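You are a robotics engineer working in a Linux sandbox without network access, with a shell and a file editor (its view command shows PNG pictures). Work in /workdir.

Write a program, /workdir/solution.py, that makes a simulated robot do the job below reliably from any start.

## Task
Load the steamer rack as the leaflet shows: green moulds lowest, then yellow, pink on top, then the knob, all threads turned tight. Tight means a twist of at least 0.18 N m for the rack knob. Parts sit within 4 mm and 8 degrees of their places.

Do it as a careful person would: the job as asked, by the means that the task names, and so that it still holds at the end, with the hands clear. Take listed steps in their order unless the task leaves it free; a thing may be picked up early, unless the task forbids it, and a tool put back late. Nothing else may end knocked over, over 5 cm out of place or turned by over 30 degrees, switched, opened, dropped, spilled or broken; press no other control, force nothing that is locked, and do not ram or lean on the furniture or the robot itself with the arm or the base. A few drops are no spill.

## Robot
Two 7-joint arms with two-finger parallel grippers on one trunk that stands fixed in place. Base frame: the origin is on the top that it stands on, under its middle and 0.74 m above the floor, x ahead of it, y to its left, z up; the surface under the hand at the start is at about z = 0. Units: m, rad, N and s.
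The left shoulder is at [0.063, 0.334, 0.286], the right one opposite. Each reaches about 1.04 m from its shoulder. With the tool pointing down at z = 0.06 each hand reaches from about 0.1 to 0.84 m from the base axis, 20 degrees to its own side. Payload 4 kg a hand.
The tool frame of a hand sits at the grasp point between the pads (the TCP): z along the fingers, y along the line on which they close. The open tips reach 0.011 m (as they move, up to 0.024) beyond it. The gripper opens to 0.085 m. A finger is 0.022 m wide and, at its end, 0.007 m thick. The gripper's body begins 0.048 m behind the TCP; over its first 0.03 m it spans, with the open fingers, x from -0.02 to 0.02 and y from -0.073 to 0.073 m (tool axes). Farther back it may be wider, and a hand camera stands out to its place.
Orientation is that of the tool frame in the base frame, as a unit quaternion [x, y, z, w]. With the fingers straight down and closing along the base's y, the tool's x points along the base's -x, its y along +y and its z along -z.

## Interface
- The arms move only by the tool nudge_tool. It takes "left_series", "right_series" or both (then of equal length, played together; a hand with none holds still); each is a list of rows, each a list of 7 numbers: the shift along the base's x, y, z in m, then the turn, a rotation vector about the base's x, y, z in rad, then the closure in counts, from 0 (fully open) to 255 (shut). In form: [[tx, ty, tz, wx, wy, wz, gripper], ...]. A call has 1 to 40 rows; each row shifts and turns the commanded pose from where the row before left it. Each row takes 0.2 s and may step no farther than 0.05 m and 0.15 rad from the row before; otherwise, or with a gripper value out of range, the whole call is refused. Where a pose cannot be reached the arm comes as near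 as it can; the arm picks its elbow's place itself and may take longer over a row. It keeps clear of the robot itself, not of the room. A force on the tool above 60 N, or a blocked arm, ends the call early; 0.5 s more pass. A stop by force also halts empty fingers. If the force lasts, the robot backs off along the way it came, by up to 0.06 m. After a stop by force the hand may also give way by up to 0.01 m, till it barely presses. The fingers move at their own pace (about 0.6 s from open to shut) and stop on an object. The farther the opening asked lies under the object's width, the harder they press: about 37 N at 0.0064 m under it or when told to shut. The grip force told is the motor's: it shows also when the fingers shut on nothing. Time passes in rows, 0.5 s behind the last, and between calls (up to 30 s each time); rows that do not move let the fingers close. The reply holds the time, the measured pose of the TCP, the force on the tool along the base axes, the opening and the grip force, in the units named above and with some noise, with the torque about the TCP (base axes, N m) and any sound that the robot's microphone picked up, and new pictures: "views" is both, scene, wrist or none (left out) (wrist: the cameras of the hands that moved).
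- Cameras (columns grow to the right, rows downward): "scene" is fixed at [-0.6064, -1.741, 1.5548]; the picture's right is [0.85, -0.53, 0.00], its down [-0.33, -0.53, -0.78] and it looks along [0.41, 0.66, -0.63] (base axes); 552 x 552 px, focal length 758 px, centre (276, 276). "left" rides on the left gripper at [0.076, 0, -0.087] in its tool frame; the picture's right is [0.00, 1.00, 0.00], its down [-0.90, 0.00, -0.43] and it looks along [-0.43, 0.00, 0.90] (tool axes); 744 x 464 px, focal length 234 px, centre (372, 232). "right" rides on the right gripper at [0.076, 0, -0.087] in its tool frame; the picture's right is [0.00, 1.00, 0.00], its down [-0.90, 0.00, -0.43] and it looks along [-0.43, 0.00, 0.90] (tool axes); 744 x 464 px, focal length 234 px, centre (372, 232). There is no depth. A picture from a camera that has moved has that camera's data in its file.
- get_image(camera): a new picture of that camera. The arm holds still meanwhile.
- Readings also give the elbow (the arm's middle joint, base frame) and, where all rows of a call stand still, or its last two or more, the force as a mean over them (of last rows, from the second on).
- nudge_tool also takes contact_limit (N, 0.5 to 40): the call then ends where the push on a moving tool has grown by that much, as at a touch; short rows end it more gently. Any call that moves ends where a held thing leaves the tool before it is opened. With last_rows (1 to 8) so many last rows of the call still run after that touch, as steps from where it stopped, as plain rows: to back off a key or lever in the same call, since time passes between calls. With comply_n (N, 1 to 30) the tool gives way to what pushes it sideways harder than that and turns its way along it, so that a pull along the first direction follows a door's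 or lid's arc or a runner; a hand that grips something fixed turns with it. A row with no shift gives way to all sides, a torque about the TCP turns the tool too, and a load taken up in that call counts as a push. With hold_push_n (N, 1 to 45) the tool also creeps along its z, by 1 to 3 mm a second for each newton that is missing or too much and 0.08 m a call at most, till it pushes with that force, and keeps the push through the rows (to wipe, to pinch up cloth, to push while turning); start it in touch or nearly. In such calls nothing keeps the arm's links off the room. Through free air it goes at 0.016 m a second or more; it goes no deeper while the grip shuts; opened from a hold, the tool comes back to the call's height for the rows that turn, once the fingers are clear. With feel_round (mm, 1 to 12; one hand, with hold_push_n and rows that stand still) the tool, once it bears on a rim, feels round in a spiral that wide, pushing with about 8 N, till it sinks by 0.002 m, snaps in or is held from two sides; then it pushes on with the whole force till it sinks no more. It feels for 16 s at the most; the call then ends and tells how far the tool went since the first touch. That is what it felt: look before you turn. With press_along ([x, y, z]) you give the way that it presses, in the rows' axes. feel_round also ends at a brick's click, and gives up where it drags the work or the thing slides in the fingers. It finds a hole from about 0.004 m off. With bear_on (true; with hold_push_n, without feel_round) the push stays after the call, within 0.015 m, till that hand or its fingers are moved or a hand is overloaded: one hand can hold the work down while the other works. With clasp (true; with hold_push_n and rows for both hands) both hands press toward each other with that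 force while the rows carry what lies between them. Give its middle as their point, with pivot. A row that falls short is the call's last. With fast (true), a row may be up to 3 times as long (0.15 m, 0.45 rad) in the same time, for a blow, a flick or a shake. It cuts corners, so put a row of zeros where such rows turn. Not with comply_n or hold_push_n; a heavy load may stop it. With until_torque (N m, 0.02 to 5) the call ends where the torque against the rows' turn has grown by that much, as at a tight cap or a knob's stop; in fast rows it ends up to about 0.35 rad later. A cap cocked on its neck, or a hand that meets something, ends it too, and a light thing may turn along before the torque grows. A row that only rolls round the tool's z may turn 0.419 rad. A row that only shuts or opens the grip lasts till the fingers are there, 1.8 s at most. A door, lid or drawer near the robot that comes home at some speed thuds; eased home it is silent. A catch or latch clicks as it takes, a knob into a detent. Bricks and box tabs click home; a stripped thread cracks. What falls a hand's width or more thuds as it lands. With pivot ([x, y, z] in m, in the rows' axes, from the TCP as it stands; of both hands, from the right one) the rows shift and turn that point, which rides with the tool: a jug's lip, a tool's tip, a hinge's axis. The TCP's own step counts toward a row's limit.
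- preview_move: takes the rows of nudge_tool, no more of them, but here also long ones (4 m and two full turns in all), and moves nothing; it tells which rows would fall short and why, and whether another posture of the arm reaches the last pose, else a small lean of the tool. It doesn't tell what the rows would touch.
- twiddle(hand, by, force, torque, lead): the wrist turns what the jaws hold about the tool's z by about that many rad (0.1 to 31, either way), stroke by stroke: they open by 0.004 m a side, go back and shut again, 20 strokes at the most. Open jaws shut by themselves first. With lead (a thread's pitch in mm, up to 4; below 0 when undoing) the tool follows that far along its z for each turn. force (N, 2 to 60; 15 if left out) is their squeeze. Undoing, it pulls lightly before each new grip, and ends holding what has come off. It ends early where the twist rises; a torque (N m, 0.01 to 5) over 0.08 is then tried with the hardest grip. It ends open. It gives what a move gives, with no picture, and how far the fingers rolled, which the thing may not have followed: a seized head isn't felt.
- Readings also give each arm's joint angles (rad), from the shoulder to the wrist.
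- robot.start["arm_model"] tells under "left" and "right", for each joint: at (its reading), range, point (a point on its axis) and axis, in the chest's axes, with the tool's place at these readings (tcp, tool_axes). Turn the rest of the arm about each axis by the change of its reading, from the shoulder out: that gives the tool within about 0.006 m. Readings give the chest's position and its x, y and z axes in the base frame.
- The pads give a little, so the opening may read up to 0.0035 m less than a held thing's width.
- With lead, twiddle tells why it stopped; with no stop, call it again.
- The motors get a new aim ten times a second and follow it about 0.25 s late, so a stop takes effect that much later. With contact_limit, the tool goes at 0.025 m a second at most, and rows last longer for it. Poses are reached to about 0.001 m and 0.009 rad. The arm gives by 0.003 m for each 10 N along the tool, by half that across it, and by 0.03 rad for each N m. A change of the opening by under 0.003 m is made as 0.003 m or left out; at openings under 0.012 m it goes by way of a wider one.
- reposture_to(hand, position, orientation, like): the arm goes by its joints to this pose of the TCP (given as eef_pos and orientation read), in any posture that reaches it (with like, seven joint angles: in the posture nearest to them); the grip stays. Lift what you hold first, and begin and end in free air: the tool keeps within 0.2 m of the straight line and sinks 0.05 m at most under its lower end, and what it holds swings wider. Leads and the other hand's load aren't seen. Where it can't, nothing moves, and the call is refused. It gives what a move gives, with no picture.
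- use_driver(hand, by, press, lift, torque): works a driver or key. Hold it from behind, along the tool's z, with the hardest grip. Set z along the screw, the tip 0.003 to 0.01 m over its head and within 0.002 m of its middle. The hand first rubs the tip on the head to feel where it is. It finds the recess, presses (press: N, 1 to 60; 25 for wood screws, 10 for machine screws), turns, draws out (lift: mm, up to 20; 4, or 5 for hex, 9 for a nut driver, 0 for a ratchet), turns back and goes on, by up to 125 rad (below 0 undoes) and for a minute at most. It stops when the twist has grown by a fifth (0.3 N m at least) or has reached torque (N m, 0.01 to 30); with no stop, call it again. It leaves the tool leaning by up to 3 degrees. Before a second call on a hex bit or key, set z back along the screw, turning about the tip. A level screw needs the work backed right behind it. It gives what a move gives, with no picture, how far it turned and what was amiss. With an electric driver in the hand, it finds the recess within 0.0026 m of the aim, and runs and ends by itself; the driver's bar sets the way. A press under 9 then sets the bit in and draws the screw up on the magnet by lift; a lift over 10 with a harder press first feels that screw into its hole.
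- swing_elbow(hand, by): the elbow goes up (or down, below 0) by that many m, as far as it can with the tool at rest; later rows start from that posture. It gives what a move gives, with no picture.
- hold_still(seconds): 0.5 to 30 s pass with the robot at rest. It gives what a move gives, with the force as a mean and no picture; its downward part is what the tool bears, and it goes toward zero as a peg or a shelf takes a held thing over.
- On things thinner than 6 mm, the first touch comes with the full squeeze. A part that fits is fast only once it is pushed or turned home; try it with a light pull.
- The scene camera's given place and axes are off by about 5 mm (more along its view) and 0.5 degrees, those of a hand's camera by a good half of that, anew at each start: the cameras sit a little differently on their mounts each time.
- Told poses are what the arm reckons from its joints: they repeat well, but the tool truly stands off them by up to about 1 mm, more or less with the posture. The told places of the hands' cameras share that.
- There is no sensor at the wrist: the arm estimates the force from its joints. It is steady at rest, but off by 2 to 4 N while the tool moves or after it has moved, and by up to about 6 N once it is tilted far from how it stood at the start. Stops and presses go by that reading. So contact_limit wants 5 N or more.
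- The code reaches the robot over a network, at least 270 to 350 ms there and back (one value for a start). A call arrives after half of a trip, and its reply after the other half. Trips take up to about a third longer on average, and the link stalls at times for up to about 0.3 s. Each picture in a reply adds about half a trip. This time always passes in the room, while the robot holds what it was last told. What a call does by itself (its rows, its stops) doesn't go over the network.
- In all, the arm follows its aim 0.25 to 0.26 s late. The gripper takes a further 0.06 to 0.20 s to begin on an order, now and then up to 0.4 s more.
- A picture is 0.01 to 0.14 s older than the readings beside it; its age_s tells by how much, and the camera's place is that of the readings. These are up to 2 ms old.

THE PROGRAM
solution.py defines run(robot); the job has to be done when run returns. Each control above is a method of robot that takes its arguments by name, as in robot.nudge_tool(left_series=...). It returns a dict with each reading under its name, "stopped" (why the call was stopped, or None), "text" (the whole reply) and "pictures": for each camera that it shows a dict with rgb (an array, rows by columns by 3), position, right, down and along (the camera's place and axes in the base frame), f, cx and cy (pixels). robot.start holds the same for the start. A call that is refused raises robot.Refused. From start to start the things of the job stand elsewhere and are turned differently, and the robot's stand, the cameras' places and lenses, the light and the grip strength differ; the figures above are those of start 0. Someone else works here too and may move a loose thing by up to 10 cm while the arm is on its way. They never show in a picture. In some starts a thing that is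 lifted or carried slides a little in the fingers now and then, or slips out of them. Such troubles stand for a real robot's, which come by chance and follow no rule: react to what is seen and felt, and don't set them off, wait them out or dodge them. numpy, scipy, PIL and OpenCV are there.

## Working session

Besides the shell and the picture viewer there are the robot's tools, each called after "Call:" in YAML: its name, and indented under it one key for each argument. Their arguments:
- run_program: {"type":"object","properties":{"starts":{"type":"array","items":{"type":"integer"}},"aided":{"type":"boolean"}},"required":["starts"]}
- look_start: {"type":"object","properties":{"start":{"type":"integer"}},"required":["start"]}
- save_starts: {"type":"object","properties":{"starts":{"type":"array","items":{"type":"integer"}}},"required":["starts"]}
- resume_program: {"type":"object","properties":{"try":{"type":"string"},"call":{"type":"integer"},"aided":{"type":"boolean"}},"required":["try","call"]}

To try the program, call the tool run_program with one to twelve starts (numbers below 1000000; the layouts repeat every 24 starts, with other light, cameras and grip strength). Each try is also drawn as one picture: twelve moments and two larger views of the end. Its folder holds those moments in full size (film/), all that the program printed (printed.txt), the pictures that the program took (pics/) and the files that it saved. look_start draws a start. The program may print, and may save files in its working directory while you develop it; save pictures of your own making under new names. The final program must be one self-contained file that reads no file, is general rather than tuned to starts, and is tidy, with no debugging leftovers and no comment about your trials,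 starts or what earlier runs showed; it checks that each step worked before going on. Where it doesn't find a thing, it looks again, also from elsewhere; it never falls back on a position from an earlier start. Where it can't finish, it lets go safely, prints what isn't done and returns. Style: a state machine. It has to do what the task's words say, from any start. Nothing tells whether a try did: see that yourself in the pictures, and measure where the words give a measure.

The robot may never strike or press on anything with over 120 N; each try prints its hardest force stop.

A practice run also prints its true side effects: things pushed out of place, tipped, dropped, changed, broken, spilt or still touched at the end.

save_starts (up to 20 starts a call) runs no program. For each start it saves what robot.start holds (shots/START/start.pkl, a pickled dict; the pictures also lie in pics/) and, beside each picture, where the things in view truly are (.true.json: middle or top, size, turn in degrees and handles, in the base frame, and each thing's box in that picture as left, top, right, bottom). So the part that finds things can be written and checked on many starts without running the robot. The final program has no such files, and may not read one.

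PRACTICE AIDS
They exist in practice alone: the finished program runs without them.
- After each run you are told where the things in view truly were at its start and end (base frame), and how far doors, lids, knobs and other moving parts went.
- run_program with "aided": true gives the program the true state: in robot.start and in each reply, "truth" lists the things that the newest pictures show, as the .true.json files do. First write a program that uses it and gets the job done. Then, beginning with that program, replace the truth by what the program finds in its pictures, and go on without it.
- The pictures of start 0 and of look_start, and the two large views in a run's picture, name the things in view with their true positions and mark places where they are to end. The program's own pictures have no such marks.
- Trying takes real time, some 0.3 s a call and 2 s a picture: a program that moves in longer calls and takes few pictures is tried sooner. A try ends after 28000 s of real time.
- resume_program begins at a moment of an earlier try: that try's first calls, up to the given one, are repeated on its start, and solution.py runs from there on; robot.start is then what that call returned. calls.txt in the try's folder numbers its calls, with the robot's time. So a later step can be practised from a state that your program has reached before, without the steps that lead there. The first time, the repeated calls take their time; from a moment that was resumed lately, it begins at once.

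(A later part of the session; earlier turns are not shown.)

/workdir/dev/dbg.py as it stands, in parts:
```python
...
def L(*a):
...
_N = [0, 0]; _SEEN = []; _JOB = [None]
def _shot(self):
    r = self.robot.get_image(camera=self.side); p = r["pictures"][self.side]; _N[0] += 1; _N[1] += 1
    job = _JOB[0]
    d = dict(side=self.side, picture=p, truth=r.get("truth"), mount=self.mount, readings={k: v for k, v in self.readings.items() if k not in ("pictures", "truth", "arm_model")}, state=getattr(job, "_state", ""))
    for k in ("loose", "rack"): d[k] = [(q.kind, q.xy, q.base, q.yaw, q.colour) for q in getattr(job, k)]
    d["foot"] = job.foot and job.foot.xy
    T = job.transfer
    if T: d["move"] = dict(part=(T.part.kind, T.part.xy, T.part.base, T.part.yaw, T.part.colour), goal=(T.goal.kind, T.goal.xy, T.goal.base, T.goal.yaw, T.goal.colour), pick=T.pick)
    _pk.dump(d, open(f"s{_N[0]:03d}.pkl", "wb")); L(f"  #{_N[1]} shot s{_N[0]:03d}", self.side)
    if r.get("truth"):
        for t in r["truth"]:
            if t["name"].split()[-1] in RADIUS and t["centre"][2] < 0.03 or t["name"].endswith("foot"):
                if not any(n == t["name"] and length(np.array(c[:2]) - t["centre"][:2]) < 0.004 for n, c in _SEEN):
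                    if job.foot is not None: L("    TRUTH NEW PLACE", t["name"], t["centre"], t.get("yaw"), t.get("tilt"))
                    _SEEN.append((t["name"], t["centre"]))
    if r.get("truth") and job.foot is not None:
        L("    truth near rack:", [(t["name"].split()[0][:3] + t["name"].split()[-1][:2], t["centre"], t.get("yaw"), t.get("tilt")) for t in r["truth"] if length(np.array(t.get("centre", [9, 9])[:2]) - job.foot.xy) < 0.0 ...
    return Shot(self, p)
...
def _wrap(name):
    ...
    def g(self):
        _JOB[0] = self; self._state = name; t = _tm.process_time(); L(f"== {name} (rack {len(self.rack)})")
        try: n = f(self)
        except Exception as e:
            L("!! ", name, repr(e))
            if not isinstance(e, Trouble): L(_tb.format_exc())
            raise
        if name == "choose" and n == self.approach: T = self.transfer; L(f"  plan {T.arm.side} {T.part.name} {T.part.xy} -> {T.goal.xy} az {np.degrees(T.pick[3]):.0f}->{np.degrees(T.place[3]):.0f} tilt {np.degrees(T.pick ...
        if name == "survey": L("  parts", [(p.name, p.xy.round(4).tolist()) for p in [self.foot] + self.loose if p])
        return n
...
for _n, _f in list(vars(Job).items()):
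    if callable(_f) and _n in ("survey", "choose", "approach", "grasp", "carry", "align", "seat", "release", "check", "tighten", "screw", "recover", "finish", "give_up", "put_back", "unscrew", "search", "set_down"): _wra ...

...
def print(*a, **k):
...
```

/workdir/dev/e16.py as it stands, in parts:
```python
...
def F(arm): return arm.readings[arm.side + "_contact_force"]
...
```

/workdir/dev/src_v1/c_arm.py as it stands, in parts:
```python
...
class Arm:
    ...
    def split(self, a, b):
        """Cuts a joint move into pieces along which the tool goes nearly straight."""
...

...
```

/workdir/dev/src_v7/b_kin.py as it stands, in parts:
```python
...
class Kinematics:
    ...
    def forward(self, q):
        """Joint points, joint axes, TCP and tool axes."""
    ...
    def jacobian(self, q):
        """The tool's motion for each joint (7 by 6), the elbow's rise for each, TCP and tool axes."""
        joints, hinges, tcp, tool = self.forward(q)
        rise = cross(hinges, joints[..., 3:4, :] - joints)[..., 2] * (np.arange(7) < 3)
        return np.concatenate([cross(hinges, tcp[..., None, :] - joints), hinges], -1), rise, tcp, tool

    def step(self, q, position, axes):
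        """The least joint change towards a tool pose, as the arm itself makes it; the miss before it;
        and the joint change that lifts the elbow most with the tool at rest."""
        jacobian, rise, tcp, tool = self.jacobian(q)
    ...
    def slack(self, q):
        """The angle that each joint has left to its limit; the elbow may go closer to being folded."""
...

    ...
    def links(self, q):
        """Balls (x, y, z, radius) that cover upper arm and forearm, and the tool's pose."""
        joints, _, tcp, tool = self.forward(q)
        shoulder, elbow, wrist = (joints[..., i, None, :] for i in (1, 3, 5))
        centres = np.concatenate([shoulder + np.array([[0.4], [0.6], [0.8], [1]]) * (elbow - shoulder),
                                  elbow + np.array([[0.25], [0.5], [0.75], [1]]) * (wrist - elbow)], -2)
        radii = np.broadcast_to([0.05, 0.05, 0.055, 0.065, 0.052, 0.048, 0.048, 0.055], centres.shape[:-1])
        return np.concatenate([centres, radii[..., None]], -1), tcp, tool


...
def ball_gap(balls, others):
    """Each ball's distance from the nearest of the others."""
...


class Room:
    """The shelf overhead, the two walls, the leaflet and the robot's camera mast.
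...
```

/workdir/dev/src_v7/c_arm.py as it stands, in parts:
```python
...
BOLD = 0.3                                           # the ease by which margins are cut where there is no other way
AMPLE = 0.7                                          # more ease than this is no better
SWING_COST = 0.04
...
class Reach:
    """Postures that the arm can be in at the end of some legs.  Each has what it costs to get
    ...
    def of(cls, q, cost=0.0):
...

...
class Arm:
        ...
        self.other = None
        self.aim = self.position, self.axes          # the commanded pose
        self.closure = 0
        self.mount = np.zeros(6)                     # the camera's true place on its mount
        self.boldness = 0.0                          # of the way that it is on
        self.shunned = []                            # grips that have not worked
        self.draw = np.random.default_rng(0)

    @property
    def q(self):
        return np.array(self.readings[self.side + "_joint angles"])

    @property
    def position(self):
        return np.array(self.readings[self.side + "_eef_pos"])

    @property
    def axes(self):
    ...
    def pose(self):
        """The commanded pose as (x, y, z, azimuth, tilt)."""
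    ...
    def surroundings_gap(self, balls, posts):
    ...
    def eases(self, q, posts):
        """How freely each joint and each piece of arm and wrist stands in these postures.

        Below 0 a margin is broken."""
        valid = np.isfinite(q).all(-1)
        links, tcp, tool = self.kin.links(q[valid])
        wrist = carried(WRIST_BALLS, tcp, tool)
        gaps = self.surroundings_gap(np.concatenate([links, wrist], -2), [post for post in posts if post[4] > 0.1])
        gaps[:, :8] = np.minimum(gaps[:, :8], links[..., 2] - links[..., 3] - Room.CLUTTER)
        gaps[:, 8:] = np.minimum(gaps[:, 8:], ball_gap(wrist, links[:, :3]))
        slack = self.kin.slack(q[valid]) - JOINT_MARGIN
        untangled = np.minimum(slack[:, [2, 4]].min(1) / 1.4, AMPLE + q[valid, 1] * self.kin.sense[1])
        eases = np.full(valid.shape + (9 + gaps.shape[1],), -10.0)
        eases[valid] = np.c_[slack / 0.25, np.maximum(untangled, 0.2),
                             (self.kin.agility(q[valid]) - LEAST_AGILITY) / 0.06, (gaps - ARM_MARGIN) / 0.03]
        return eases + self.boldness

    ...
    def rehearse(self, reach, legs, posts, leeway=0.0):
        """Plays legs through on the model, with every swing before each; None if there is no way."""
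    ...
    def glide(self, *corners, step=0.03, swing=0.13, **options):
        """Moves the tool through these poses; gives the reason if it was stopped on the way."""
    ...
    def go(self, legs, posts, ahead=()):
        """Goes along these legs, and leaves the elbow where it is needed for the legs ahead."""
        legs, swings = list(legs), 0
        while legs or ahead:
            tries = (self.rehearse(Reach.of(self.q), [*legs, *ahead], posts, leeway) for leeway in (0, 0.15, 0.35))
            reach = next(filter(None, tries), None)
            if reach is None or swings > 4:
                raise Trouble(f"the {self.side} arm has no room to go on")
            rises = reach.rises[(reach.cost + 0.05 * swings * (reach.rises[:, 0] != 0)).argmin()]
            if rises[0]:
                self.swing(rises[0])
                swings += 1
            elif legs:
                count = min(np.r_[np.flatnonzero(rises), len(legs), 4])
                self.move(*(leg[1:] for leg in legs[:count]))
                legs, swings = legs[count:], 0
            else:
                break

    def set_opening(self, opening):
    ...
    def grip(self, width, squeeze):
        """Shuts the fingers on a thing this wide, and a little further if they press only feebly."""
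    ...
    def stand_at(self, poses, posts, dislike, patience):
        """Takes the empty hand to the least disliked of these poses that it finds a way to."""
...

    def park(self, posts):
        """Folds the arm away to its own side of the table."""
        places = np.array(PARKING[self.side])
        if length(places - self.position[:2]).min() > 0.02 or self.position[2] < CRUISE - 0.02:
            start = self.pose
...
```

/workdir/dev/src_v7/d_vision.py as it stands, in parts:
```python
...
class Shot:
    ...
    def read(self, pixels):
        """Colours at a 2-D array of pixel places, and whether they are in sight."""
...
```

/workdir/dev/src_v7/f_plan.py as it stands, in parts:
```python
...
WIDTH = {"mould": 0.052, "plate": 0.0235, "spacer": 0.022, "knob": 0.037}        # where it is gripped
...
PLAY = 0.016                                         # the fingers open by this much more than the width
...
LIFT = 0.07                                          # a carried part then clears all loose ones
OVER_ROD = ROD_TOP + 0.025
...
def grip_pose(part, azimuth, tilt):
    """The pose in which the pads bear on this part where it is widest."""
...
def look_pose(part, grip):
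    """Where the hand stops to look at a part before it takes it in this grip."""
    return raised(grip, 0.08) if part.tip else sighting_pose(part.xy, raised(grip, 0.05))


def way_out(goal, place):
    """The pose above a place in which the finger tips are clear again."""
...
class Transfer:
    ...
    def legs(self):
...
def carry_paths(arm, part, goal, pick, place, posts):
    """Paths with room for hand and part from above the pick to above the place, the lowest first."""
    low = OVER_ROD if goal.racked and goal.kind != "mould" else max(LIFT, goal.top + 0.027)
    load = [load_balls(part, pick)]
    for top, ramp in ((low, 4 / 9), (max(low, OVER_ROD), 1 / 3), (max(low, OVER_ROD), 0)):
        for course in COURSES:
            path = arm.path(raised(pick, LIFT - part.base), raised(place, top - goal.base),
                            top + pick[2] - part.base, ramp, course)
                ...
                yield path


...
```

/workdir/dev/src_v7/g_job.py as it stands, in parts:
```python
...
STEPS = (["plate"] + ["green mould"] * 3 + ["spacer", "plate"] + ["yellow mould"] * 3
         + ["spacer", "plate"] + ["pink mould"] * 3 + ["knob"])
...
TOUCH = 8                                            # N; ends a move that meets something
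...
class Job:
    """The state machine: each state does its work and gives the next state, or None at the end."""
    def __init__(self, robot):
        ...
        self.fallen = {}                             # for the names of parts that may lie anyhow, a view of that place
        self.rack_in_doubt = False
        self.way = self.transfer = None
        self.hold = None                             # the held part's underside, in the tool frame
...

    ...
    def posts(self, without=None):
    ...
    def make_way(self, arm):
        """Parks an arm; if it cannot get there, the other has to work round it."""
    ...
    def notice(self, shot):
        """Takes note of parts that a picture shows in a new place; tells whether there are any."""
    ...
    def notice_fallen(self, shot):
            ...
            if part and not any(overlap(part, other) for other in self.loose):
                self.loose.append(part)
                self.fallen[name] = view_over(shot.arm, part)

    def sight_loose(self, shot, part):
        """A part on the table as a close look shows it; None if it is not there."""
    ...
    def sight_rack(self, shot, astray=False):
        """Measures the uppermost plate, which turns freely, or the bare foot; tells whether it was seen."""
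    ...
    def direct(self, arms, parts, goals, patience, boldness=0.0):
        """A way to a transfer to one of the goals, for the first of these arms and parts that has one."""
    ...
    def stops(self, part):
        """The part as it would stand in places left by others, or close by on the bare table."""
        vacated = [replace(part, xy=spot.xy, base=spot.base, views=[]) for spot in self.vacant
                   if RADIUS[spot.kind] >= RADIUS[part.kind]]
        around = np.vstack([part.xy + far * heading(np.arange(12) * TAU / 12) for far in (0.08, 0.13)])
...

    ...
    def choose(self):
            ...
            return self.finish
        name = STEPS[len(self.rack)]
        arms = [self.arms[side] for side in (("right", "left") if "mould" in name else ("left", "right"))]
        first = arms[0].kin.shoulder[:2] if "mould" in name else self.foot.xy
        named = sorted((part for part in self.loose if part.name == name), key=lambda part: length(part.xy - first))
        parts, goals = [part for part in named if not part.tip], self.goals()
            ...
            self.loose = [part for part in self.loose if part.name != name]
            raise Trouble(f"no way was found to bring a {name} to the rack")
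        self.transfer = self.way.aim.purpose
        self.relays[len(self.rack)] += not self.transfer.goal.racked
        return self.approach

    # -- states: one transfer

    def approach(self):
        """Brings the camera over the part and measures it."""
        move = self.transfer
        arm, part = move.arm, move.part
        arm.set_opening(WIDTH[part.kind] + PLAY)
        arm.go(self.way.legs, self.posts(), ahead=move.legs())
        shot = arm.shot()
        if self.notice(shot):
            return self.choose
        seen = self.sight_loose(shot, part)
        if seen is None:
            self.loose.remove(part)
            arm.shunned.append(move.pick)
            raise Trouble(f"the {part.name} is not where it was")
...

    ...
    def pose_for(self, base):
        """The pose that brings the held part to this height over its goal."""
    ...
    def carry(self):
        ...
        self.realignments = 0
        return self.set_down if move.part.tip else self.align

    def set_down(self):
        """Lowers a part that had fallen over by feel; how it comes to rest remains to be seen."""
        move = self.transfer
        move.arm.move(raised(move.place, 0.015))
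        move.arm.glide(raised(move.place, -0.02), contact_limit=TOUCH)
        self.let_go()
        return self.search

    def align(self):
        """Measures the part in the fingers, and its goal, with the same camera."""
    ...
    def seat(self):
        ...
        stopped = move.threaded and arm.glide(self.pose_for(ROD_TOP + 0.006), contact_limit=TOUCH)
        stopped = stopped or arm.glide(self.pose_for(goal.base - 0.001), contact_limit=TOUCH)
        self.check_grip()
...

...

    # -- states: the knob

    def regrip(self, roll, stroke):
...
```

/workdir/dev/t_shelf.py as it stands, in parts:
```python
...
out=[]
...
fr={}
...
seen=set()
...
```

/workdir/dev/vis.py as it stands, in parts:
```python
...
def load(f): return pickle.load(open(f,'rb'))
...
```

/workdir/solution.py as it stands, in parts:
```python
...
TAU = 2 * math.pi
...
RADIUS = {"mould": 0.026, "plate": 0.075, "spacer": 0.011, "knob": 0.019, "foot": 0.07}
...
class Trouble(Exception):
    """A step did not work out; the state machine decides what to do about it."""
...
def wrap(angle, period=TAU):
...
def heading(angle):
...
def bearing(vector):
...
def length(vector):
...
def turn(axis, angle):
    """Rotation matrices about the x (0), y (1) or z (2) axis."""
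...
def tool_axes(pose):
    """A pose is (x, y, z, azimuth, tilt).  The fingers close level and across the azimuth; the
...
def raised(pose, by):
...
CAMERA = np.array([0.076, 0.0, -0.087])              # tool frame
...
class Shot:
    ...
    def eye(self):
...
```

```bash
cd /workdir; export OMP_NUM_THREADS=1; for f in runs/0[2-4]*/log.txt; do n=$(grep -c "leant" $f); [ $n -gt 0 ] && { echo $f $n; grep -m1 -B3 "leant" $f | grep "  #" | cut -c1-330; }; done; cat >> dev/t_shelf.py <<'E'
print('models')
E=np.array([o[5] for o in out]); A=np.array([o[6] for o in out]); F=np.array([fr[int(o[0].split('start')[1])%24] for o in out]); hit=np.array([o[3] for o in out])
for r,d in((.065,0),(.068,.01),(.062,.02),(.056,.03),(.05,.04),(.044,.05)):
    g=[]
    for s in(1,-1):
        c=E+s*d*A; b,l=F-c[:,0],.688-c[:,2]; g.append(np.where((b>0)&(l>0),np.hypot(b,l),np.maximum(b,l))-r)
    g=np.min(g,0); o=np.argsort(g); seen=set(); row=[]
    for k in o:
        if (out[k][0],hit[k]) in seen: continue
        seen.add((out[k][0],hit[k])); row.append(f"{out[k][0]}#{out[k][1]}{'!' if hit[k] else ''}:{g[k]*1e3:.1f}(x{E[k,0]-F[k]:.2f},z{E[k,2]:.3f})")
        if len(row)>11: break
    print(r,d,row)
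E
python dev/t_shelf.py | tail -6
```

```text
runs/036_start30/log.txt 60
  #289 t963.6 r 16 {} pos [ 0.3658 -0.2892  0.2166] F [-2.8, 1.7, -1.0] M [-0.33, -0.01, -0.17] open 0.0689 grip 0.1 q [ 1.06  0.22  1.36  2.13 -0.5   1.06  1.99] stop None 
  #290 t966.2 r other {'by': -0.14373343035214492} pos [ 0.3651 -0.2889  0.2163] F [-1.1, 0.8, -0.9] M [-0.35, 0.16, -0.04] open 0.0689 grip 0.0 q [ 1.02  0.86  1.96  2.13 -0.89  1.66  2.64] stop None 
  #291 t971.6 r 22 {} pos [ 0.1302 -0.6081  0.2161] F [-0.3, 1.7, -0.9] M [-0.34, 0.32, 0.07] open 0.0689 grip 0.1 q [-0.12  0.66  1.87  2.14 -0.65  1.3   2.66] stop None ['the right upper arm leant on something, up to 21 N']
runs/037_start74/log.txt 55
  #155 t373.4 l 16 {} pos [0.3851 0.2319 0.2164] F [0.9, 0.7, 0.0] M [-0.22, 0.08, 0.2] open 0.0392 grip 0.0 q [-2.19 -0.59 -2.18  1.67 -0.25  1.42 -2.4 ] stop None 
  #156 t375.7 l other {'by': -0.1167867924149395} pos [0.385  0.2315 0.2162] F [0.9, -0.7, 0.9] M [0.2, 0.13, 0.21] open 0.0392 grip 0.2 q [-2.   -0.94 -1.57  1.66 -0.61  1.65 -1.95] stop None 
  #157 t379.7 l 16 {} pos [0.2781 0.5001 0.216 ] F [2.3, 1.7, 0.4] M [-0.25, 0.15, 0.04] open 0.0392 grip 0.0 q [-2.66 -0.68 -1.3   2.11 -0.67  1.31 -1.78] stop None ['the left upper arm leant on something, up to 35 N', 'hardest press of base, trunk or arm so far: 33 N']
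runs/040_start54/log.txt 3
  #329 shot s028 right
  #330 t716.9 r 33 {} pos [0.1387 0.0584 0.2519] F [1.3, 0.7, 0.5] M [-0.11, 0.1, -0.08] open 0.068 grip 0.0 q [ 0.62  0.69 -1.4   1.67  0.73  1.47 -2.72] stop stopped in row 7 (right hand): the arm was blocked (forearm on something outside); the commanded pose is now the measured one ['the right forearm leant on something, up t
0.065 0 ['019_start2#464!:-16.9(x-0.05,z0.672)', '037_start89#457:2.7(x-0.07,z0.672)', '024_start45#180:3.0(x-0.06,z0.665)', '036_start30#27:4.3(x-0.03,z0.624)', '019_start0#184:6.3(x-0.06,z0.651)', '036_start30#356!:8.6(x0.06,z0.614)', '040_start54#330!:8.8(x0.03,z0.614)', '034_start20#131:8.8(x0.01,z0.614)', '040_start44#350:8.8(x0.01,z0.614)', '024_start41#195:9.0(x-0.07,z0.659)', '024_start28#286:9.4(x-0.07,z0.667)', '036_start54#460:11.1(x-0.08,z0.680)']
0.068 0.01 ['019_start2#462!:-27.0(x-0.05,z0.672)', '037_start89#457:-7.1(x-0.07,z0.672)', '024_start45#180:-2.8(x-0.06,z0.665)', '019_start0#182:-1.9(x-0.06,z0.651)', '040_start54#330!:-0.5(x0.03,z0.614)', '034_start20#133:-0.5(x0.01,z0.614)', '040_start44#350:-0.5(x0.01,z0.614)', '036_start30#291!:-0.3(x0.06,z0.614)', '036_start54#460:0.6(x-0.08,z0.680)', '036_start30#27:0.7(x-0.03,z0.624)', '024_start28#285:1.4(x-0.07,z0.667)', '024_start30#12:2.0(x0.05,z0.612)']
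0.062 0.02 ['019_start2#461!:-27.0(x-0.05,z0.672)', '037_start89#457:-7.3(x-0.07,z0.672)', '040_start54#330!:-0.8(x0.03,z0.614)', '036_start54#460:-0.6(x-0.08,z0.680)', '040_start44#350:-0.6(x0.01,z0.614)', '034_start20#131:-0.5(x0.01,z0.614)', '019_start0#182:-0.2(x-0.06,z0.651)', '036_start30#356!:-0.1(x0.06,z0.614)', '024_start45#181:0.7(x-0.06,z0.665)', '039_start209#436:1.5(x-0.08,z0.679)', '024_start30#12:1.5(x0.05,z0.612)', '036_start78#534:1.7(x-0.08,z0.682)']
0.056 0.03 ['019_start2#462!:-25.2(x-0.05,z0.672)', '037_start89#457:-6.5(x-0.07,z0.672)', '036_start54#460:-1.4(x-0.08,z0.680)', '040_start54#330!:-1.1(x0.03,z0.614)', '036_start30#356!:0.0(x0.06,z0.614)', '040_start44#350:0.1(x0.01,z0.614)', '034_start20#131:0.2(x0.01,z0.614)', '036_start78#534:0.7(x-0.08,z0.682)', '039_start209#436:0.8(x-0.08,z0.679)', '024_start30#12:1.1(x0.05,z0.612)', '024_start26#217:1.5(x0.06,z0.612)', '024_start25#228:2.0(x0.05,z0.611)']
0.05 0.04 ['019_start2#467!:-20.7(x-0.05,z0.672)', '037_start89#457:-4.6(x-0.07,z0.672)', '036_start54#460:-1.5(x-0.08,z0.680)', '040_start54#330!:-1.2(x0.03,z0.614)', '036_start30#356!:0.2(x0.06,z0.614)', '036_start78#534:0.2(x-0.08,z0.682)', '024_start30#12:0.7(x0.05,z0.612)', '039_start209#436:0.7(x-0.08,z0.679)', '024_start26#215:1.2(x0.06,z0.612)', '024_start25#228:1.9(x0.05,z0.611)', '037_start74#443:1.9(x-0.08,z0.683)', '040_start44#350:2.0(x0.01,z0.614)']
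0.044 0.05 ['019_start2#460!:-13.2(x-0.05,z0.672)', '040_start54#390!:-1.3(x0.06,z0.614)', '037_start89#457:-1.2(x-0.07,z0.672)', '036_start54#460:-0.8(x-0.08,z0.680)', '024_start30#12:0.2(x0.05,z0.612)', '036_start30#291!:0.3(x0.06,z0.614)', '036_start78#534:0.5(x-0.08,z0.682)', '024_start26#217:0.9(x0.06,z0.612)', '039_start209#436:1.6(x-0.08,z0.679)', '024_start25#228:1.7(x0.05,z0.611)', '037_start74#443:1.8(x-0.08,z0.683)', '035_start1#170:3.9(x-0.08,z0.659)']
```

```bash
cd /workdir; export OMP_NUM_THREADS=1; cp -r src dev/src_v8; python - <<'E'
import re
p='src/b_kin.py'; s=open(p).read()
old=s[s.index("        joints, _, tcp, tool = self.forward(q)\n        shoulder, elbow"):s.index("        return np.concatenate([centres, radii[..., None]], -1), tcp, tool")]
new='''        joints, hinges, tcp, tool = self.forward(q)
        shoulder, elbow, wrist = (joints[..., i, None, :] for i in (1, 3, 5))
        centres = np.concatenate([shoulder + np.array([[0.4], [0.6], [0.8], [1]]) * (elbow - shoulder),
                                  elbow + np.array([[-0.04], [0.04]]) * hinges[..., 3, None, :],
                                  elbow + np.array([[0.25], [0.5], [0.75], [1]]) * (wrist - elbow)], -2)
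        radii = np.broadcast_to([0.05, 0.05, 0.055, 0.065, 0.054, 0.054, 0.052, 0.048, 0.048, 0.055], centres.shape[:-1])
'''
s=s.replace(old,new).replace("Balls (x, y, z, radius) that cover upper arm and forearm,","Balls (x, y, z, radius) that cover upper arm, elbow and forearm,"); open(p,'w').write(s)
p='src/c_arm.py'; s=open(p).read()
old=s[s.index("        gaps = self.surroundings_gap(np.concatenate([links, wrist], -2)"):s.index("        slack = self.kin.slack(q[valid])")]
new='''        gaps = np.minimum(
            self.surroundings_gap(np.concatenate([links, wrist], -2), [post for post in posts if post[4] > 0.1]),
            np.c_[links[..., 2] - links[..., 3] - Room.CLUTTER, ball_gap(wrist, links[:, :3])])
'''
s=s.replace(old,new)
s=s.replace("""            tries = (self.rehearse(Reach.of(self.q), [*legs, *ahead], posts, leeway) for leeway in (0, 0.15, 0.35))
""","""            leeways = np.linspace(0, MOST_LEEWAY - self.boldness / 2, 3)
            tries = (self.rehearse(Reach.of(self.q), [*legs, *ahead], posts, leeway) for leeway in leeways)
""")
s=s.replace("AMPLE = 0.7 ","MOST_LEEWAY = 0.32                                   # and by which they give, when the arm has strayed from its plan\nAMPLE = 0.7 ")
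open(p,'w').write(s)
E
cat dev/par.sh; cat dev/sim.py; time dev/par.sh /tmp/a.txt $(seq 0 23); cat /tmp/a.txt | cut -c1-220
```

```text
#!/bin/bash
# par.sh out args... : dry runs on two cores
export OMP_NUM_THREADS=1; out=$1; shift; printf '%s\n' "$@" | xargs -P2 -n1 timeout ${TMO:-280} python3 /workdir/dev/sim.py > $out 2>&1; sort -n $out
"""kinematic dry run of the job's planning and motion; no vision"""
exec(open('/workdir/dev/layouts.py').read())
VIEWS=int(os.environ.get('VIEWS',0))
class Sim:
    class Refused(Exception): pass
    def __init__(s,n):
        s.start=pickle.load(open(f'/workdir/shots/{n if os.path.exists(f"/workdir/shots/{n}") else n%24}/start.pkl','rb')); s.t=0; s.sw=0; s.rng=np.random.default_rng(n); s.worst=9; s.trace=[]
        s.kin={k:Kinematics(s.start['arm_model'][k],np.array(s.start['chest position'])) for k in('left','right')}
        s.q={k:np.array(s.start[k+'_joint angles']) for k in s.kin}
        s.aim={k:(np.array(s.start[k+'_eef_pos']),Rotation.from_quat(s.start[k+'_orientation']).as_matrix()) for k in s.kin}; s.op={k:.085 for k in s.kin}
    def reply(s,k):
        return {k+'_joint angles':s.q[k].tolist(),k+'_eef_pos':s.aim[k][0].tolist(),k+'_orientation':Rotation.from_matrix(s.aim[k][1]).as_quat().tolist(),k+'_opening':s.op[k],k+'_finger_force':30,'stopped':None}
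    def nudge_tool(s,left_series=None,right_series=None,**o):
        k='left' if left_series else 'right'
        for r in left_series or right_series:
            assert length(np.array(r[:3]))<=.05 and length(np.array(r[3:6]))<=.15, r
            s.aim[k]=s.aim[k][0]+r[:3],Rotation.from_rotvec(r[3:6]).as_matrix()@s.aim[k][1]
            for _ in range(2): s.q[k]=s.kin[k].step(s.q[k],*s.aim[k])[0]
            s.op[k]=.085*(1-r[6]/255); s.t+=.2; s.trace.append((k,s.q[k]))
        s.t+=.9; return s.reply(k)
    def swing_elbow(s,hand,by):
        kin=s.kin[hand]; q=s.q[hand]; z0=kin.elbow_height(q); by+=s.rng.normal(0,.003)-.003*np.sign(by); s.sw+=1; s.t+=2
        for _ in range(200):
            J,rise,_,_=kin.jacobian(q); f=np.linalg.svd(J)[0][:,-1]; rate=f@rise
            if abs(rate)<.027*(by>0) or abs(kin.elbow_height(q)-z0)>abs(by): break
            q=kin.step(q+.03*f*np.sign(rate*by),*s.aim[hand])[0]
        s.q[hand]=q; return s.reply(hand)
def dry(n,seed=0,verbose=False):
    sim=Sim(n); job=Job(sim); parts=layout(n%24); line=[]; t0=time.process_time(); rng=np.random.default_rng(seed)
    for name,c in (Counter(STEPS)-Counter(p.name for p in parts)).items():
        for _ in range(c): parts.append(Part('mould',np.array([.05+.07*len(parts)%3,-.5]),0,0,name.split()[0])); line.append('(added)')
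    if seed:
        rng=np.random.default_rng([seed,n]); room=Room(); room.fit_round(parts)
        for p in [parts[k] for k in rng.choice(len(parts),int(os.environ.get('MOVED',3)),replace=False)]:
            for _ in range(50):
                xy=p.xy+rng.uniform(.04,.1)*heading(rng.uniform(0,TAU))
                if all(length(xy-o.xy)>RADIUS[p.kind]+RADIUS[o.kind]+.012 for o in parts if o is not p) and min(length(xy-(.063,y)) for y in(.334,-.334,0))>RADIUS[p.kind]+.08 and room.gap(np.array([[*xy,.02,RADIUS[p.kind]]]))[0]>.025: p.xy=xy; line.append(f'[{p.kind[0]}]'); break
    try:
        job.room.fit_round([p for _,p in detect(Shot(job.arms['left'],sim.start['pictures']['left']),.5) if p.kind=='plate'])
        for v in SURVEY_VIEWS*VIEWS:
            arm=job.arms[v[0]]; t1=sim.t
            try: job.make_way(arm.other); arm.stand_over(np.array(v[1]),math.radians(v[2]),job.posts())
            except Trouble as e: line.append(f'VIEW{SURVEY_VIEWS.index(v)}:{str(e)[4:28]}'); continue
            d=abs(math.degrees(wrap(arm.pose[3]-math.radians(v[2])))); line.append(f'{sim.t-t1:.0f}'+(f'v{d:.0f}' if d>20 else ''))
            job.room.fit_round([p for p in parts if length(p.xy-v[1][:2])<.3])
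        job.foot=[p for p in parts if p.kind=='foot'][0]; job.loose=[p for p in parts if p.kind!='foot']; job.room.fit_round(parts); line.append(f'survey{sim.t:.0f}s')
        while len(job.rack)<int(os.environ.get('UPTO',15)):
            t1=time.process_time()
            try:
                st=job.choose(); m=job.transfer
                if st!=job.approach: raise Trouble('no way')
                pass; arm=m.arm; t1=time.process_time()-t1
                arm.set_opening(WIDTH[m.part.kind]+PLAY); arm.go(job.way.legs,job.posts(m.part),ahead=m.legs())
            except Trouble as e:
                if 'no room' not in str(e) or line.count('re')>3: raise
                line.append('re'); continue
            job.loose.remove(m.part); job.vacant.append(m.part)
            arm.move(m.taking()); arm.go(legs_of(m.carry),job.posts(),ahead=[m.placing()]); arm.move(m.placing())
            if len(line)>40: raise Trouble('loop')
            (job.rack if m.goal.racked else job.loose).append(m.goal)
            line.append(f"{m.part.kind[0]}{arm.side[0].upper()}{'' if m.goal.racked else '~'}{job.way.cost:.1f}"+(f'({t1:.0f}s)' if t1>10 else ''))
        job.finish=None
        for arm in job.arms.values(): arm.park(job.posts())
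    except Trouble as e:
        line.append(f'FAIL {STEPS[len(job.rack)%15]} {e} '+' '.join(f'{a.side[0]}{a.q.round(1)}' for a in job.arms.values()))
    print(n,f'cpu{time.process_time()-t0:.0f} t{sim.t:.0f} sw{sim.sw}',' '.join(line),flush=True); return job
if __name__=='__main__':
    for a in sys.argv[1:]: dry(*map(int,a.split(':')))
0 cpu27 t365 sw15 survey0s pL1.5 mR1.4 mR0.7 mR0.6 sL0.8 pL1.0 mR0.8 mR0.3 mR0.6 sL0.6 pL1.0 mR0.5 mR0.4 mR0.3 kL0.7
1 cpu58 t448 sw32 survey0s pL0.8 mR2.0 mR2.3 mR1.3 sL1.5 pL1.0 mR0.7 mR0.5 mR3.2 sL1.3 pL1.0 mR3.1 mR2.8 mR2.3 kL0.8
2 cpu40 t454 sw42 survey0s pL1.9 mR0.4 mR1.0 mR0.6 sL3.1 pL2.3 mR0.8 mR0.8 mR0.3 sL2.0(14s) pL1.0 mR1.6 mR0.4 mR0.3 kL0.4
3 cpu19 t366 sw13 survey0s pL0.5 mR0.9 mR0.4 mR0.4 sL0.7 pL1.0 mR0.4 mR0.2 mR0.4 sL0.7 pL0.6 mR0.3 mR0.3 mR0.3 kL0.9
4 cpu38 t414 sw23 survey0s pL1.2 mR0.8 mR1.8 mR2.5 sL0.8 pL0.9 mR2.5 mR1.9 mR0.9 sL1.0 pL1.3 mR0.4 mR0.4 mR0.2 kL~0.9 kL0.4
5 cpu25 t387 sw22 survey0s pL0.5 mR2.1 mR1.7 mR2.0 sL1.0 pL1.1 mR0.5 mR0.3 mR0.3 sL1.1 pL1.5 mR0.8 mR0.3 mR0.3 kL0.5
6 cpu57 t489 sw29 survey0s pL2.3 mR0.4 mR0.8 mR1.0 sL2.9 pL2.5 mR0.5 mR0.3 mL~3.5(12s) mR0.3 sL3.5 pL3.8 mR0.5 mR0.4 mR0.3 kL1.9
7 cpu15 t373 sw13 survey0s pL0.6 mR0.8 mR0.5 mR0.4 sL1.4 pL0.5 mR0.6 mR0.3 mR0.2 sL0.7 pL0.5 mR0.4 mR0.3 mR0.4 kL0.4
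8 cpu33 t401 sw19 survey0s pL0.7 mR0.8 mR0.5 mR0.4 sL1.2 pL1.0 mR1.2 mR0.3 mR0.2 sL1.1 pL1.6 mR0.4 mR0.3 mR0.3 kL0.6
9 cpu23 t343 sw13 survey0s pL0.5 mR0.4 mR0.3 mR0.3 sL0.7 pL0.5 mR0.3 mR0.2 mR0.3 sL0.6 pL0.7 mR2.1 mR1.4 mR1.3 kL0.3
10 cpu24 t373 sw22 survey0s pL0.6 mR1.8 mR2.0 mR1.6 sL0.7 pL1.0 mR0.6 mR0.4 mR0.5 sL0.9 pL0.9 mR0.4 mR0.3 mR0.3 kL0.4
11 cpu26 t368 sw18 survey0s pL1.0 mR0.9 mR1.1 mR1.0 sL0.8 pL0.8 mR0.4 mR0.4 mR0.4 sL0.7 pL0.9 mR0.5 mR0.4 mR0.3 kL0.8
12 cpu31 t406 sw19 survey0s pL0.5 mR0.3 mR0.3 mR0.4 sL0.9 pL1.4 mR1.7 mR0.3 mR0.3 sL0.9 pL1.7 mR0.6 mR0.3 mR0.2 kL0.5
13 cpu18 t351 sw10 survey0s pL0.7 mR0.4 mR0.3 mR0.4 sL0.8 pL0.6 mR0.7 mR0.3 mR0.2 sL0.7 pL0.5 mR0.5 mR0.3 mR0.3 kL0.3
14 cpu26 t377 sw15 survey0s pL0.6 mR0.4 mR0.3 mR0.4 sL1.3 pL1.0 mR0.6 mR0.3 mR0.3 sL0.9 pL0.6 mR0.7 mR0.3 mR0.3 kL0.3
15 cpu29 t374 sw16 survey0s pL0.8 mR0.8 mR0.6 mR0.6 sL1.2 pL0.9 mR0.7 mR0.4 mR0.4 sL0.7 pL0.5 mR0.4 mR0.3 mR0.3 kL1.0
16 cpu24 t389 sw19 survey0s pL0.5 mR0.6 mR0.5 mR0.5 sL0.7 pL0.9 mR0.8 mR0.5 mR0.5 sL0.8 pL0.8 mR0.4 mR0.3 mR0.2 kL0.4
17 cpu38 t449 sw31 survey0s pL1.3 mR2.5 mR1.0 mR1.9 sL0.7 pL0.5 mR0.7 mR0.4 mR0.4 sL0.8 pL0.7 mR1.4 mR0.7 mR0.6 kL1.0
18 cpu31 t362 sw8 survey0s pL0.6 mR0.3 mR0.3 mR0.4 sL0.8 pL0.7 mR2.0 mR0.3 mR0.3 sL1.9 pL1.2(11s) mR0.4 mR0.3 mR0.3 kL0.3
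19 cpu22 t389 sw19 survey0s pL0.6 mR0.4 mR0.3 mR0.4 sL1.4 pL1.1 mR0.6 mR0.3 mR0.3 sL1.1 pL0.6 mR0.5 mR0.3 mR0.3 kL0.3
20 cpu27 t392 sw25 survey0s pL0.5 mR0.4 mR0.4 mR0.4 sL1.1 pL0.6 mR1.1 mR0.7 mR0.3 sL0.7 pL0.6 mR0.5 mR0.3 mR0.3 kL0.4
21 cpu34 t389 sw26 survey0s pL0.7 mR2.8 mR1.9 mR1.8 sL1.3 pL0.9 mR0.6 mR0.7 mR0.4 sL3.0 pL3.0 mR0.4 mR0.3 mR0.3 kL2.1
22 cpu20 t370 sw18 survey0s pL0.6 mR1.0 mR0.3 mR0.3 sL1.7 pL1.0 mR0.4 mR0.2 mR0.3 sL0.9 pL1.6 mR1.2 mR0.3 mR0.3 kL0.4
23 cpu25 t357 sw11 survey0s pL0.9 mR0.4 mR0.4 mR0.4 sL1.2 pL1.1 mR0.3 mR0.2 mR0.2 sL0.9 pL1.0 mR1.3 mR0.3 mR0.3 kL0.3
0 cpu27 t365 sw15 survey0s pL1.5 mR1.4 mR0.7 mR0.6 sL0.8 pL1.0 mR0.8 mR0.3 mR0.6 sL0.6 pL1.0 mR0.5 mR0.4 mR0.3 kL0.7
1 cpu58 t448 sw32 survey0s pL0.8 mR2.0 mR2.3 mR1.3 sL1.5 pL1.0 mR0.7 mR0.5 mR3.2 sL1.3 pL1.0 mR3.1 mR2.8 mR2.3 kL0.8
2 cpu40 t454 sw42 survey0s pL1.9 mR0.4 mR1.0 mR0.6 sL3.1 pL2.3 mR0.8 mR0.8 mR0.3 sL2.0(14s) pL1.0 mR1.6 mR0.4 mR0.3 kL0.4
3 cpu19 t366 sw13 survey0s pL0.5 mR0.9 mR0.4 mR0.4 sL0.7 pL1.0 mR0.4 mR0.2 mR0.4 sL0.7 pL0.6 mR0.3 mR0.3 mR0.3 kL0.9
5 cpu25 t387 sw22 survey0s pL0.5 mR2.1 mR1.7 mR2.0 sL1.0 pL1.1 mR0.5 mR0.3 mR0.3 sL1.1 pL1.5 mR0.8 mR0.3 mR0.3 kL0.5
4 cpu38 t414 sw23 survey0s pL1.2 mR0.8 mR1.8 mR2.5 sL0.8 pL0.9 mR2.5 mR1.9 mR0.9 sL1.0 pL1.3 mR0.4 mR0.4 mR0.2 kL~0.9 kL0.4
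7 cpu15 t373 sw13 survey0s pL0.6 mR0.8 mR0.5 mR0.4 sL1.4 pL0.5 mR0.6 mR0.3 mR0.2 sL0.7 pL0.5 mR0.4 mR0.3 mR0.4 kL0.4
8 cpu33 t401 sw19 survey0s pL0.7 mR0.8 mR0.5 mR0.4 sL1.2 pL1.0 mR1.2 mR0.3 mR0.2 sL1.1 pL1.6 mR0.4 mR0.3 mR0.3 kL0.6
6 cpu57 t489 sw29 survey0s pL2.3 mR0.4 mR0.8 mR1.0 sL2.9 pL2.5 mR0.5 mR0.3 mL~3.5(12s) mR0.3 sL3.5 pL3.8 mR0.5 mR0.4 mR0.3 kL1.9
9 cpu23 t343 sw13 survey0s pL0.5 mR0.4 mR0.3 mR0.3 sL0.7 pL0.5 mR0.3 mR0.2 mR0.3 sL0.6 pL0.7 mR2.1 mR1.4 mR1.3 kL0.3
10 cpu24 t373 sw22 survey0s pL0.6 mR1.8 mR2.0 mR1.6 sL0.7 pL1.0 mR0.6 mR0.4 mR0.5 sL0.9 pL0.9 mR0.4 mR0.3 mR0.3 kL0.4
11 cpu26 t368 sw18 survey0s pL1.0 mR0.9 mR1.1 mR1.0 sL0.8 pL0.8 mR0.4 mR0.4 mR0.4 sL0.7 pL0.9 mR0.5 mR0.4 mR0.3 kL0.8
12 cpu31 t406 sw19 survey0s pL0.5 mR0.3 mR0.3 mR0.4 sL0.9 pL1.4 mR1.7 mR0.3 mR0.3 sL0.9 pL1.7 mR0.6 mR0.3 mR0.2 kL0.5
13 cpu18 t351 sw10 survey0s pL0.7 mR0.4 mR0.3 mR0.4 sL0.8 pL0.6 mR0.7 mR0.3 mR0.2 sL0.7 pL0.5 mR0.5 mR0.3 mR0.3 kL0.3
14 cpu26 t377 sw15 survey0s pL0.6 mR0.4 mR0.3 mR0.4 sL1.3 pL1.0 mR0.6 mR0.3 mR0.3 sL0.9 pL0.6 mR0.7 mR0.3 mR0.3 kL0.3
15 cpu29 t374 sw16 survey0s pL0.8 mR0.8 mR0.6 mR0.6 sL1.2 pL0.9 mR0.7 mR0.4 mR0.4 sL0.7 pL0.5 mR0.4 mR0.3 mR0.3 kL1.0
16 cpu24 t389 sw19 survey0s pL0.5 mR0.6 mR0.5 mR0.5 sL0.7 pL0.9 mR0.8 mR0.5 mR0.5 sL0.8 pL0.8 mR0.4 mR0.3 mR0.2 kL0.4
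17 cpu38 t449 sw31 survey0s pL1.3 mR2.5 mR1.0 mR1.9 sL0.7 pL0.5 mR0.7 mR0.4 mR0.4 sL0.8 pL0.7 mR1.4 mR0.7 mR0.6 kL1.0
18 cpu31 t362 sw8 survey0s pL0.6 mR0.3 mR0.3 mR0.4 sL0.8 pL0.7 mR2.0 mR0.3 mR0.3 sL1.9 pL1.2(11s) mR0.4 mR0.3 mR0.3 kL0.3
19 cpu22 t389 sw19 survey0s pL0.6 mR0.4 mR0.3 mR0.4 sL1.4 pL1.1 mR0.6 mR0.3 mR0.3 sL1.1 pL0.6 mR0.5 mR0.3 mR0.3 kL0.3
20 cpu27 t392 sw25 survey0s pL0.5 mR0.4 mR0.4 mR0.4 sL1.1 pL0.6 mR1.1 mR0.7 mR0.3 sL0.7 pL0.6 mR0.5 mR0.3 mR0.3 kL0.4
21 cpu34 t389 sw26 survey0s pL0.7 mR2.8 mR1.9 mR1.8 sL1.3 pL0.9 mR0.6 mR0.7 mR0.4 sL3.0 pL3.0 mR0.4 mR0.3 mR0.3 kL2.1
22 cpu20 t370 sw18 survey0s pL0.6 mR1.0 mR0.3 mR0.3 sL1.7 pL1.0 mR0.4 mR0.2 mR0.3 sL0.9 pL1.6 mR1.2 mR0.3 mR0.3 kL0.4
23 cpu25 t357 sw11 survey0s pL0.9 mR0.4 mR0.4 mR0.4 sL1.2 pL1.1 mR0.3 mR0.2 mR0.2 sL0.9 pL1.0 mR1.3 mR0.3 mR0.3 kL0.3
real	6m19.866s
user	11m46.572s
sys	0m17.175s
```

```bash
cd /workdir; export OMP_NUM_THREADS=1; python - <<'E'
def sub(p,*pairs):
    s=open(p).read()
    for a,b in pairs:
        assert s.count(a)==1,(p,a,s.count(a)); s=s.replace(a,b)
    open(p,'w').write(s)
sub('src/c_arm.py',('''    def park(self, posts):''','''    def stand_beside(self, point, bearings, posts):
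        """Brings the camera to where it sees this point slantwise, from about one of these bearings."""
        choices = np.array(list(product(bearings, (0, 0.35, -0.35), (math.pi / 2, -math.pi / 2))))
        ways, azimuths = choices[:, :2].sum(1), choices.sum(1)
        poses = np.c_[point[:2] + 0.18 * heading(ways), np.full(len(ways), point[2] + 0.19), azimuths, np.full(len(ways), 0.25)]
        poses[:, :3] -= tool_axes(poses) @ CAMERA
        self.stand_at(poses, posts, np.abs(choices[:, 1]) + 0.5 * np.abs(wrap(azimuths - self.pose[3])), 40)

    def park(self, posts):'''))
sub('src/f_plan.py',('''    return raised(grip, 0.08) if part.tip else''','''    if part.racked:
        return way_out(part, grip)
    return raised(grip, 0.08) if part.tip else'''),
('''    low = OVER_ROD if goal.racked and goal.kind != "mould" else max(LIFT, goal.top + 0.027)
''','''    lift = max(LIFT, part.top + 0.027)
    low = OVER_ROD if goal.racked and goal.kind != "mould" else max(lift, goal.top + 0.027)
'''),('raised(pick, LIFT - part.base)','raised(pick, lift - part.base)'))
sub('src/g_job.py',
('''        self.rack_in_doubt = False
        self.way''','''        self.rack_in_doubt = self.tier_in_doubt = False
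        self.askew = None                            # a mould that does not sit level in its hole
        self.way'''),
('''        name = STEPS[len(self.rack)]
        arms = [''','''        name = STEPS[len(self.rack)]
        if self.tier_in_doubt and "mould" not in name:
            return self.inspect
        arms = ['''),
('''            raise Trouble(f"no way was found to bring a {name} to the rack")
        self.transfer = self.way.aim.purpose
        self.relays[len(self.rack)] += not self.transfer.goal.racked
        return self.approach
''','''            raise Trouble(f"no way was found to bring a {name} to the rack")
        return self.approach

    def take_out(self):
        """Finds a way to bring the mould that is askew back to the table, to be set in afresh."""
        self.way = self.direct([self.transfer.arm], [self.askew], list(self.stops(self.askew)), 50)
        if self.way is None:
            raise Trouble(f"a {self.askew.name} is askew, and no way was found to take it out")
        return self.approach
'''),
('''        move = self.transfer
        arm, part = move.arm, move.part
        arm.set_opening(WIDTH[part.kind] + PLAY)
        arm.go(self.way.legs, self.posts(), ahead=move.legs())
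        shot = arm.shot()
        if self.notice(shot):
            return self.choose
        seen = self.sight_loose(shot, part)
        if seen is None:
            self.loose.remove(part)
''','''        move = self.transfer = self.way.aim.purpose
        arm, part = move.arm, move.part
        self.relays[len(self.rack)] += not move.goal.racked
        self.tier_in_doubt |= part.kind == "mould"
        arm.set_opening(WIDTH[part.kind] + PLAY)
        arm.go(self.way.legs, self.posts(), ahead=move.legs())
        shot = arm.shot()
        if self.notice(shot):
            return self.choose
        seen = self.sight_rack(shot) and part if part.racked else self.sight_loose(shot, part)
        if not seen:
            self.forget(part)
'''),
('''        arm, part = move.arm, move.part
        self.loose.remove(part)
''','''        arm, part = move.arm, move.part
        self.forget(part)
'''),
('''    @property
    def top_plate''','''    def forget(self, part):
        self.loose = [other for other in self.loose if other is not part]

    @property
    def top_plate'''),
('''if RADIUS[spot.kind] >= RADIUS[part.kind]]''','''if RADIUS[spot.kind] >= RADIUS[part.kind] and not spot.racked]'''),
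('''self.set_down if move.part.tip else self.align''','''self.set_down if move.part.tip or move.part.racked else self.align'''),
('''        """Lowers a part that had fallen over by feel; how it comes to rest remains to be seen."""
        move = self.transfer
''','''        """Lowers a part that was not upright by feel; how it comes to rest remains to be seen."""
        move = self.transfer
'''),
('''        self.let_go()
        return self.search

''','''        self.rack = [part for part in self.rack if part is not move.part]
        self.let_go()
        return self.search

'''),
('''        stopped = stopped or arm.glide(self.pose_for(goal.base - 0.001), contact_limit=TOUCH)''',
'''        depth = 0.0 if goal.racked and goal.kind == "mould" else 0.001      # a press on a hole would tip the plate
        stopped = stopped or arm.glide(self.pose_for(goal.base - depth), contact_limit=TOUCH)'''),
('''        self.loose.append(part)

    def let_go''','''        if not part.racked:
            self.loose.append(part)

    def let_go'''),
('''    # -- states: the knob
''','''    def inspect(self):
        """Looks at a full tier slantwise, since a mould can jam askew when its plate is jolted."""
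        arm, plate = self.transfer.arm, self.top_plate
        self.tier_in_doubt = False
        return self.choose

    # -- states: the knob
'''))
E
sed -i 's/"search", "set_down")/"search", "set_down", "inspect", "take_out")/; s/if name == "choose" and n == self.approach: T = self.transfer;/if name in ("choose", "take_out") and n == self.approach: T = self.way.aim.purpose;/' dev/dbg.py
sed -i 's/st=job.choose(); m=job.transfer/st=job.choose(); m=job.transfer=job.way.aim.purpose; job.relays[len(job.rack)]+=not m.goal.racked/' dev/sim.py
cat > dev/e17.py <<'E'
rng = np.random.default_rng()
def truth(job):
    T = job.robot.get_image(camera=job.transfer.arm.side)["truth"]; _N[1] += 1; z = job.top_plate.base + .01
    near = [t for t in T if "centre" in t and length(np.array(t["centre"][:2]) - job.foot.xy) < .085 and -.014 < t["centre"][2] - z < .012]
    return next((t for t in near if t["name"].endswith("plate")), None), [t for t in near if t["name"].endswith("mould")]
_done = set()
def cock(job):
    move = job.transfer; arm, goal = move.arm, move.goal; az, tilt = arm.pose[3:]; xy = goal.xy; a0 = bearing(xy - job.foot.xy)
    arm.set_opening(.068); pl, ms = truth(job); off = job.foot.xy - pl["centre"][:2]
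    for k in range(6):
        m = min(ms, key=lambda m: length(xy - m["centre"][:2])); xy = np.array(m["centre"][:2]) + off; spin = wrap(bearing(xy - job.foot.xy) - a0); a = az + .7 * spin
        if max(t["tilt"] for t in ms) >= 6 or abs(spin) > .6: break
        p = grip_pose(replace(goal, xy=xy, base=goal.base + .002), a, tilt); arm.move(raised(p, arm.pose[2] - p[2])); arm.move(p); arm.grip(.052, .004)
        th = math.radians(rng.choice([9, 11, 13, 15, 18, 22, 32])); lean = th if tilt < .45 else -th
        up = .026 * math.sin(th) + rng.uniform(-.0025, 0); s = rng.uniform(.001, .004) * (th < .5)
        pivot = np.r_[xy, goal.base + .017]; R = turn(2, a) @ turn(1, lean) @ turn(2, -a)
        q = np.r_[pivot + R @ (p[:3] - pivot) + (*(-np.sign(lean) * s * heading(a)), up), a, tilt + lean]
        arm.move(raised(p, .03), raised(q, .03)); stop = arm.glide(q, contact_limit=6); arm.set_opening(.068)
        arm.move(raised(arm.pose, .04), way_out(goal, p)); pl, ms = truth(job)
        L(f"COCK th {math.degrees(lean):.0f} up {up*1e3:.1f} s {s*1e3:.1f}", [t["tilt"] for t in ms])
    if pl: job.top_plate.yaw += 0
    move.arm.aim = arm.aim
    job.hold = None; job.rack.append(goal); arm.move(way_out(goal, grip_pose(goal, *arm.pose[3:])))
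    return job.check
_seat = Job.seat
def seat(job):
    nxt = _seat(job); n = len(job.rack)
    if n % 5 == 3 and job.transfer.goal.racked and n not in _done:
        _done.add(n); return cock(job)
    return nxt
Job.seat = seat
def inspect(job):
    arm, plate = job.transfer.arm, job.top_plate; job.tier_in_doubt = False; job.make_way(arm.other)
    B = list(plate.yaw + np.arange(3) * TAU / 3)
    for k in range(2):
        try: arm.stand_beside(np.r_[plate.xy, plate.top], B, job.posts())
        except Trouble as e: print("beside", e); break
        shot = arm.shot(); job.sight_rack(shot); b = bearing(shot.eye[:2] - plate.xy); B.remove(min(B, key=lambda x: abs(wrap(x - b))))
    T = _pk.load(open(f"s{_N[0]:03d}.pkl", "rb"))["truth"]; z = plate.base + .01
    ms = [t for t in T if t["name"].endswith("mould") and length(np.array(t["centre"][:2]) - job.foot.xy) < .085 and -.014 < t["centre"][2] - z < .012]
    print("tier", [t["tilt"] for t in ms]); job.rack_in_doubt = False
    worst = max(ms, key=lambda t: t["tilt"])
    if worst["tilt"] >= 4:
        job.askew = min(job.rack[-3:], key=lambda m: length(m.xy - worst["centre"][:2])); return job.take_out
    return job.choose
Job.inspect = inspect; _wrap("inspect")
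E
cat src/*.py dev/dbg.py dev/e17.py > solution.py; python -c "import solution"; rm -f log.txt
```

```text
(no output)
```

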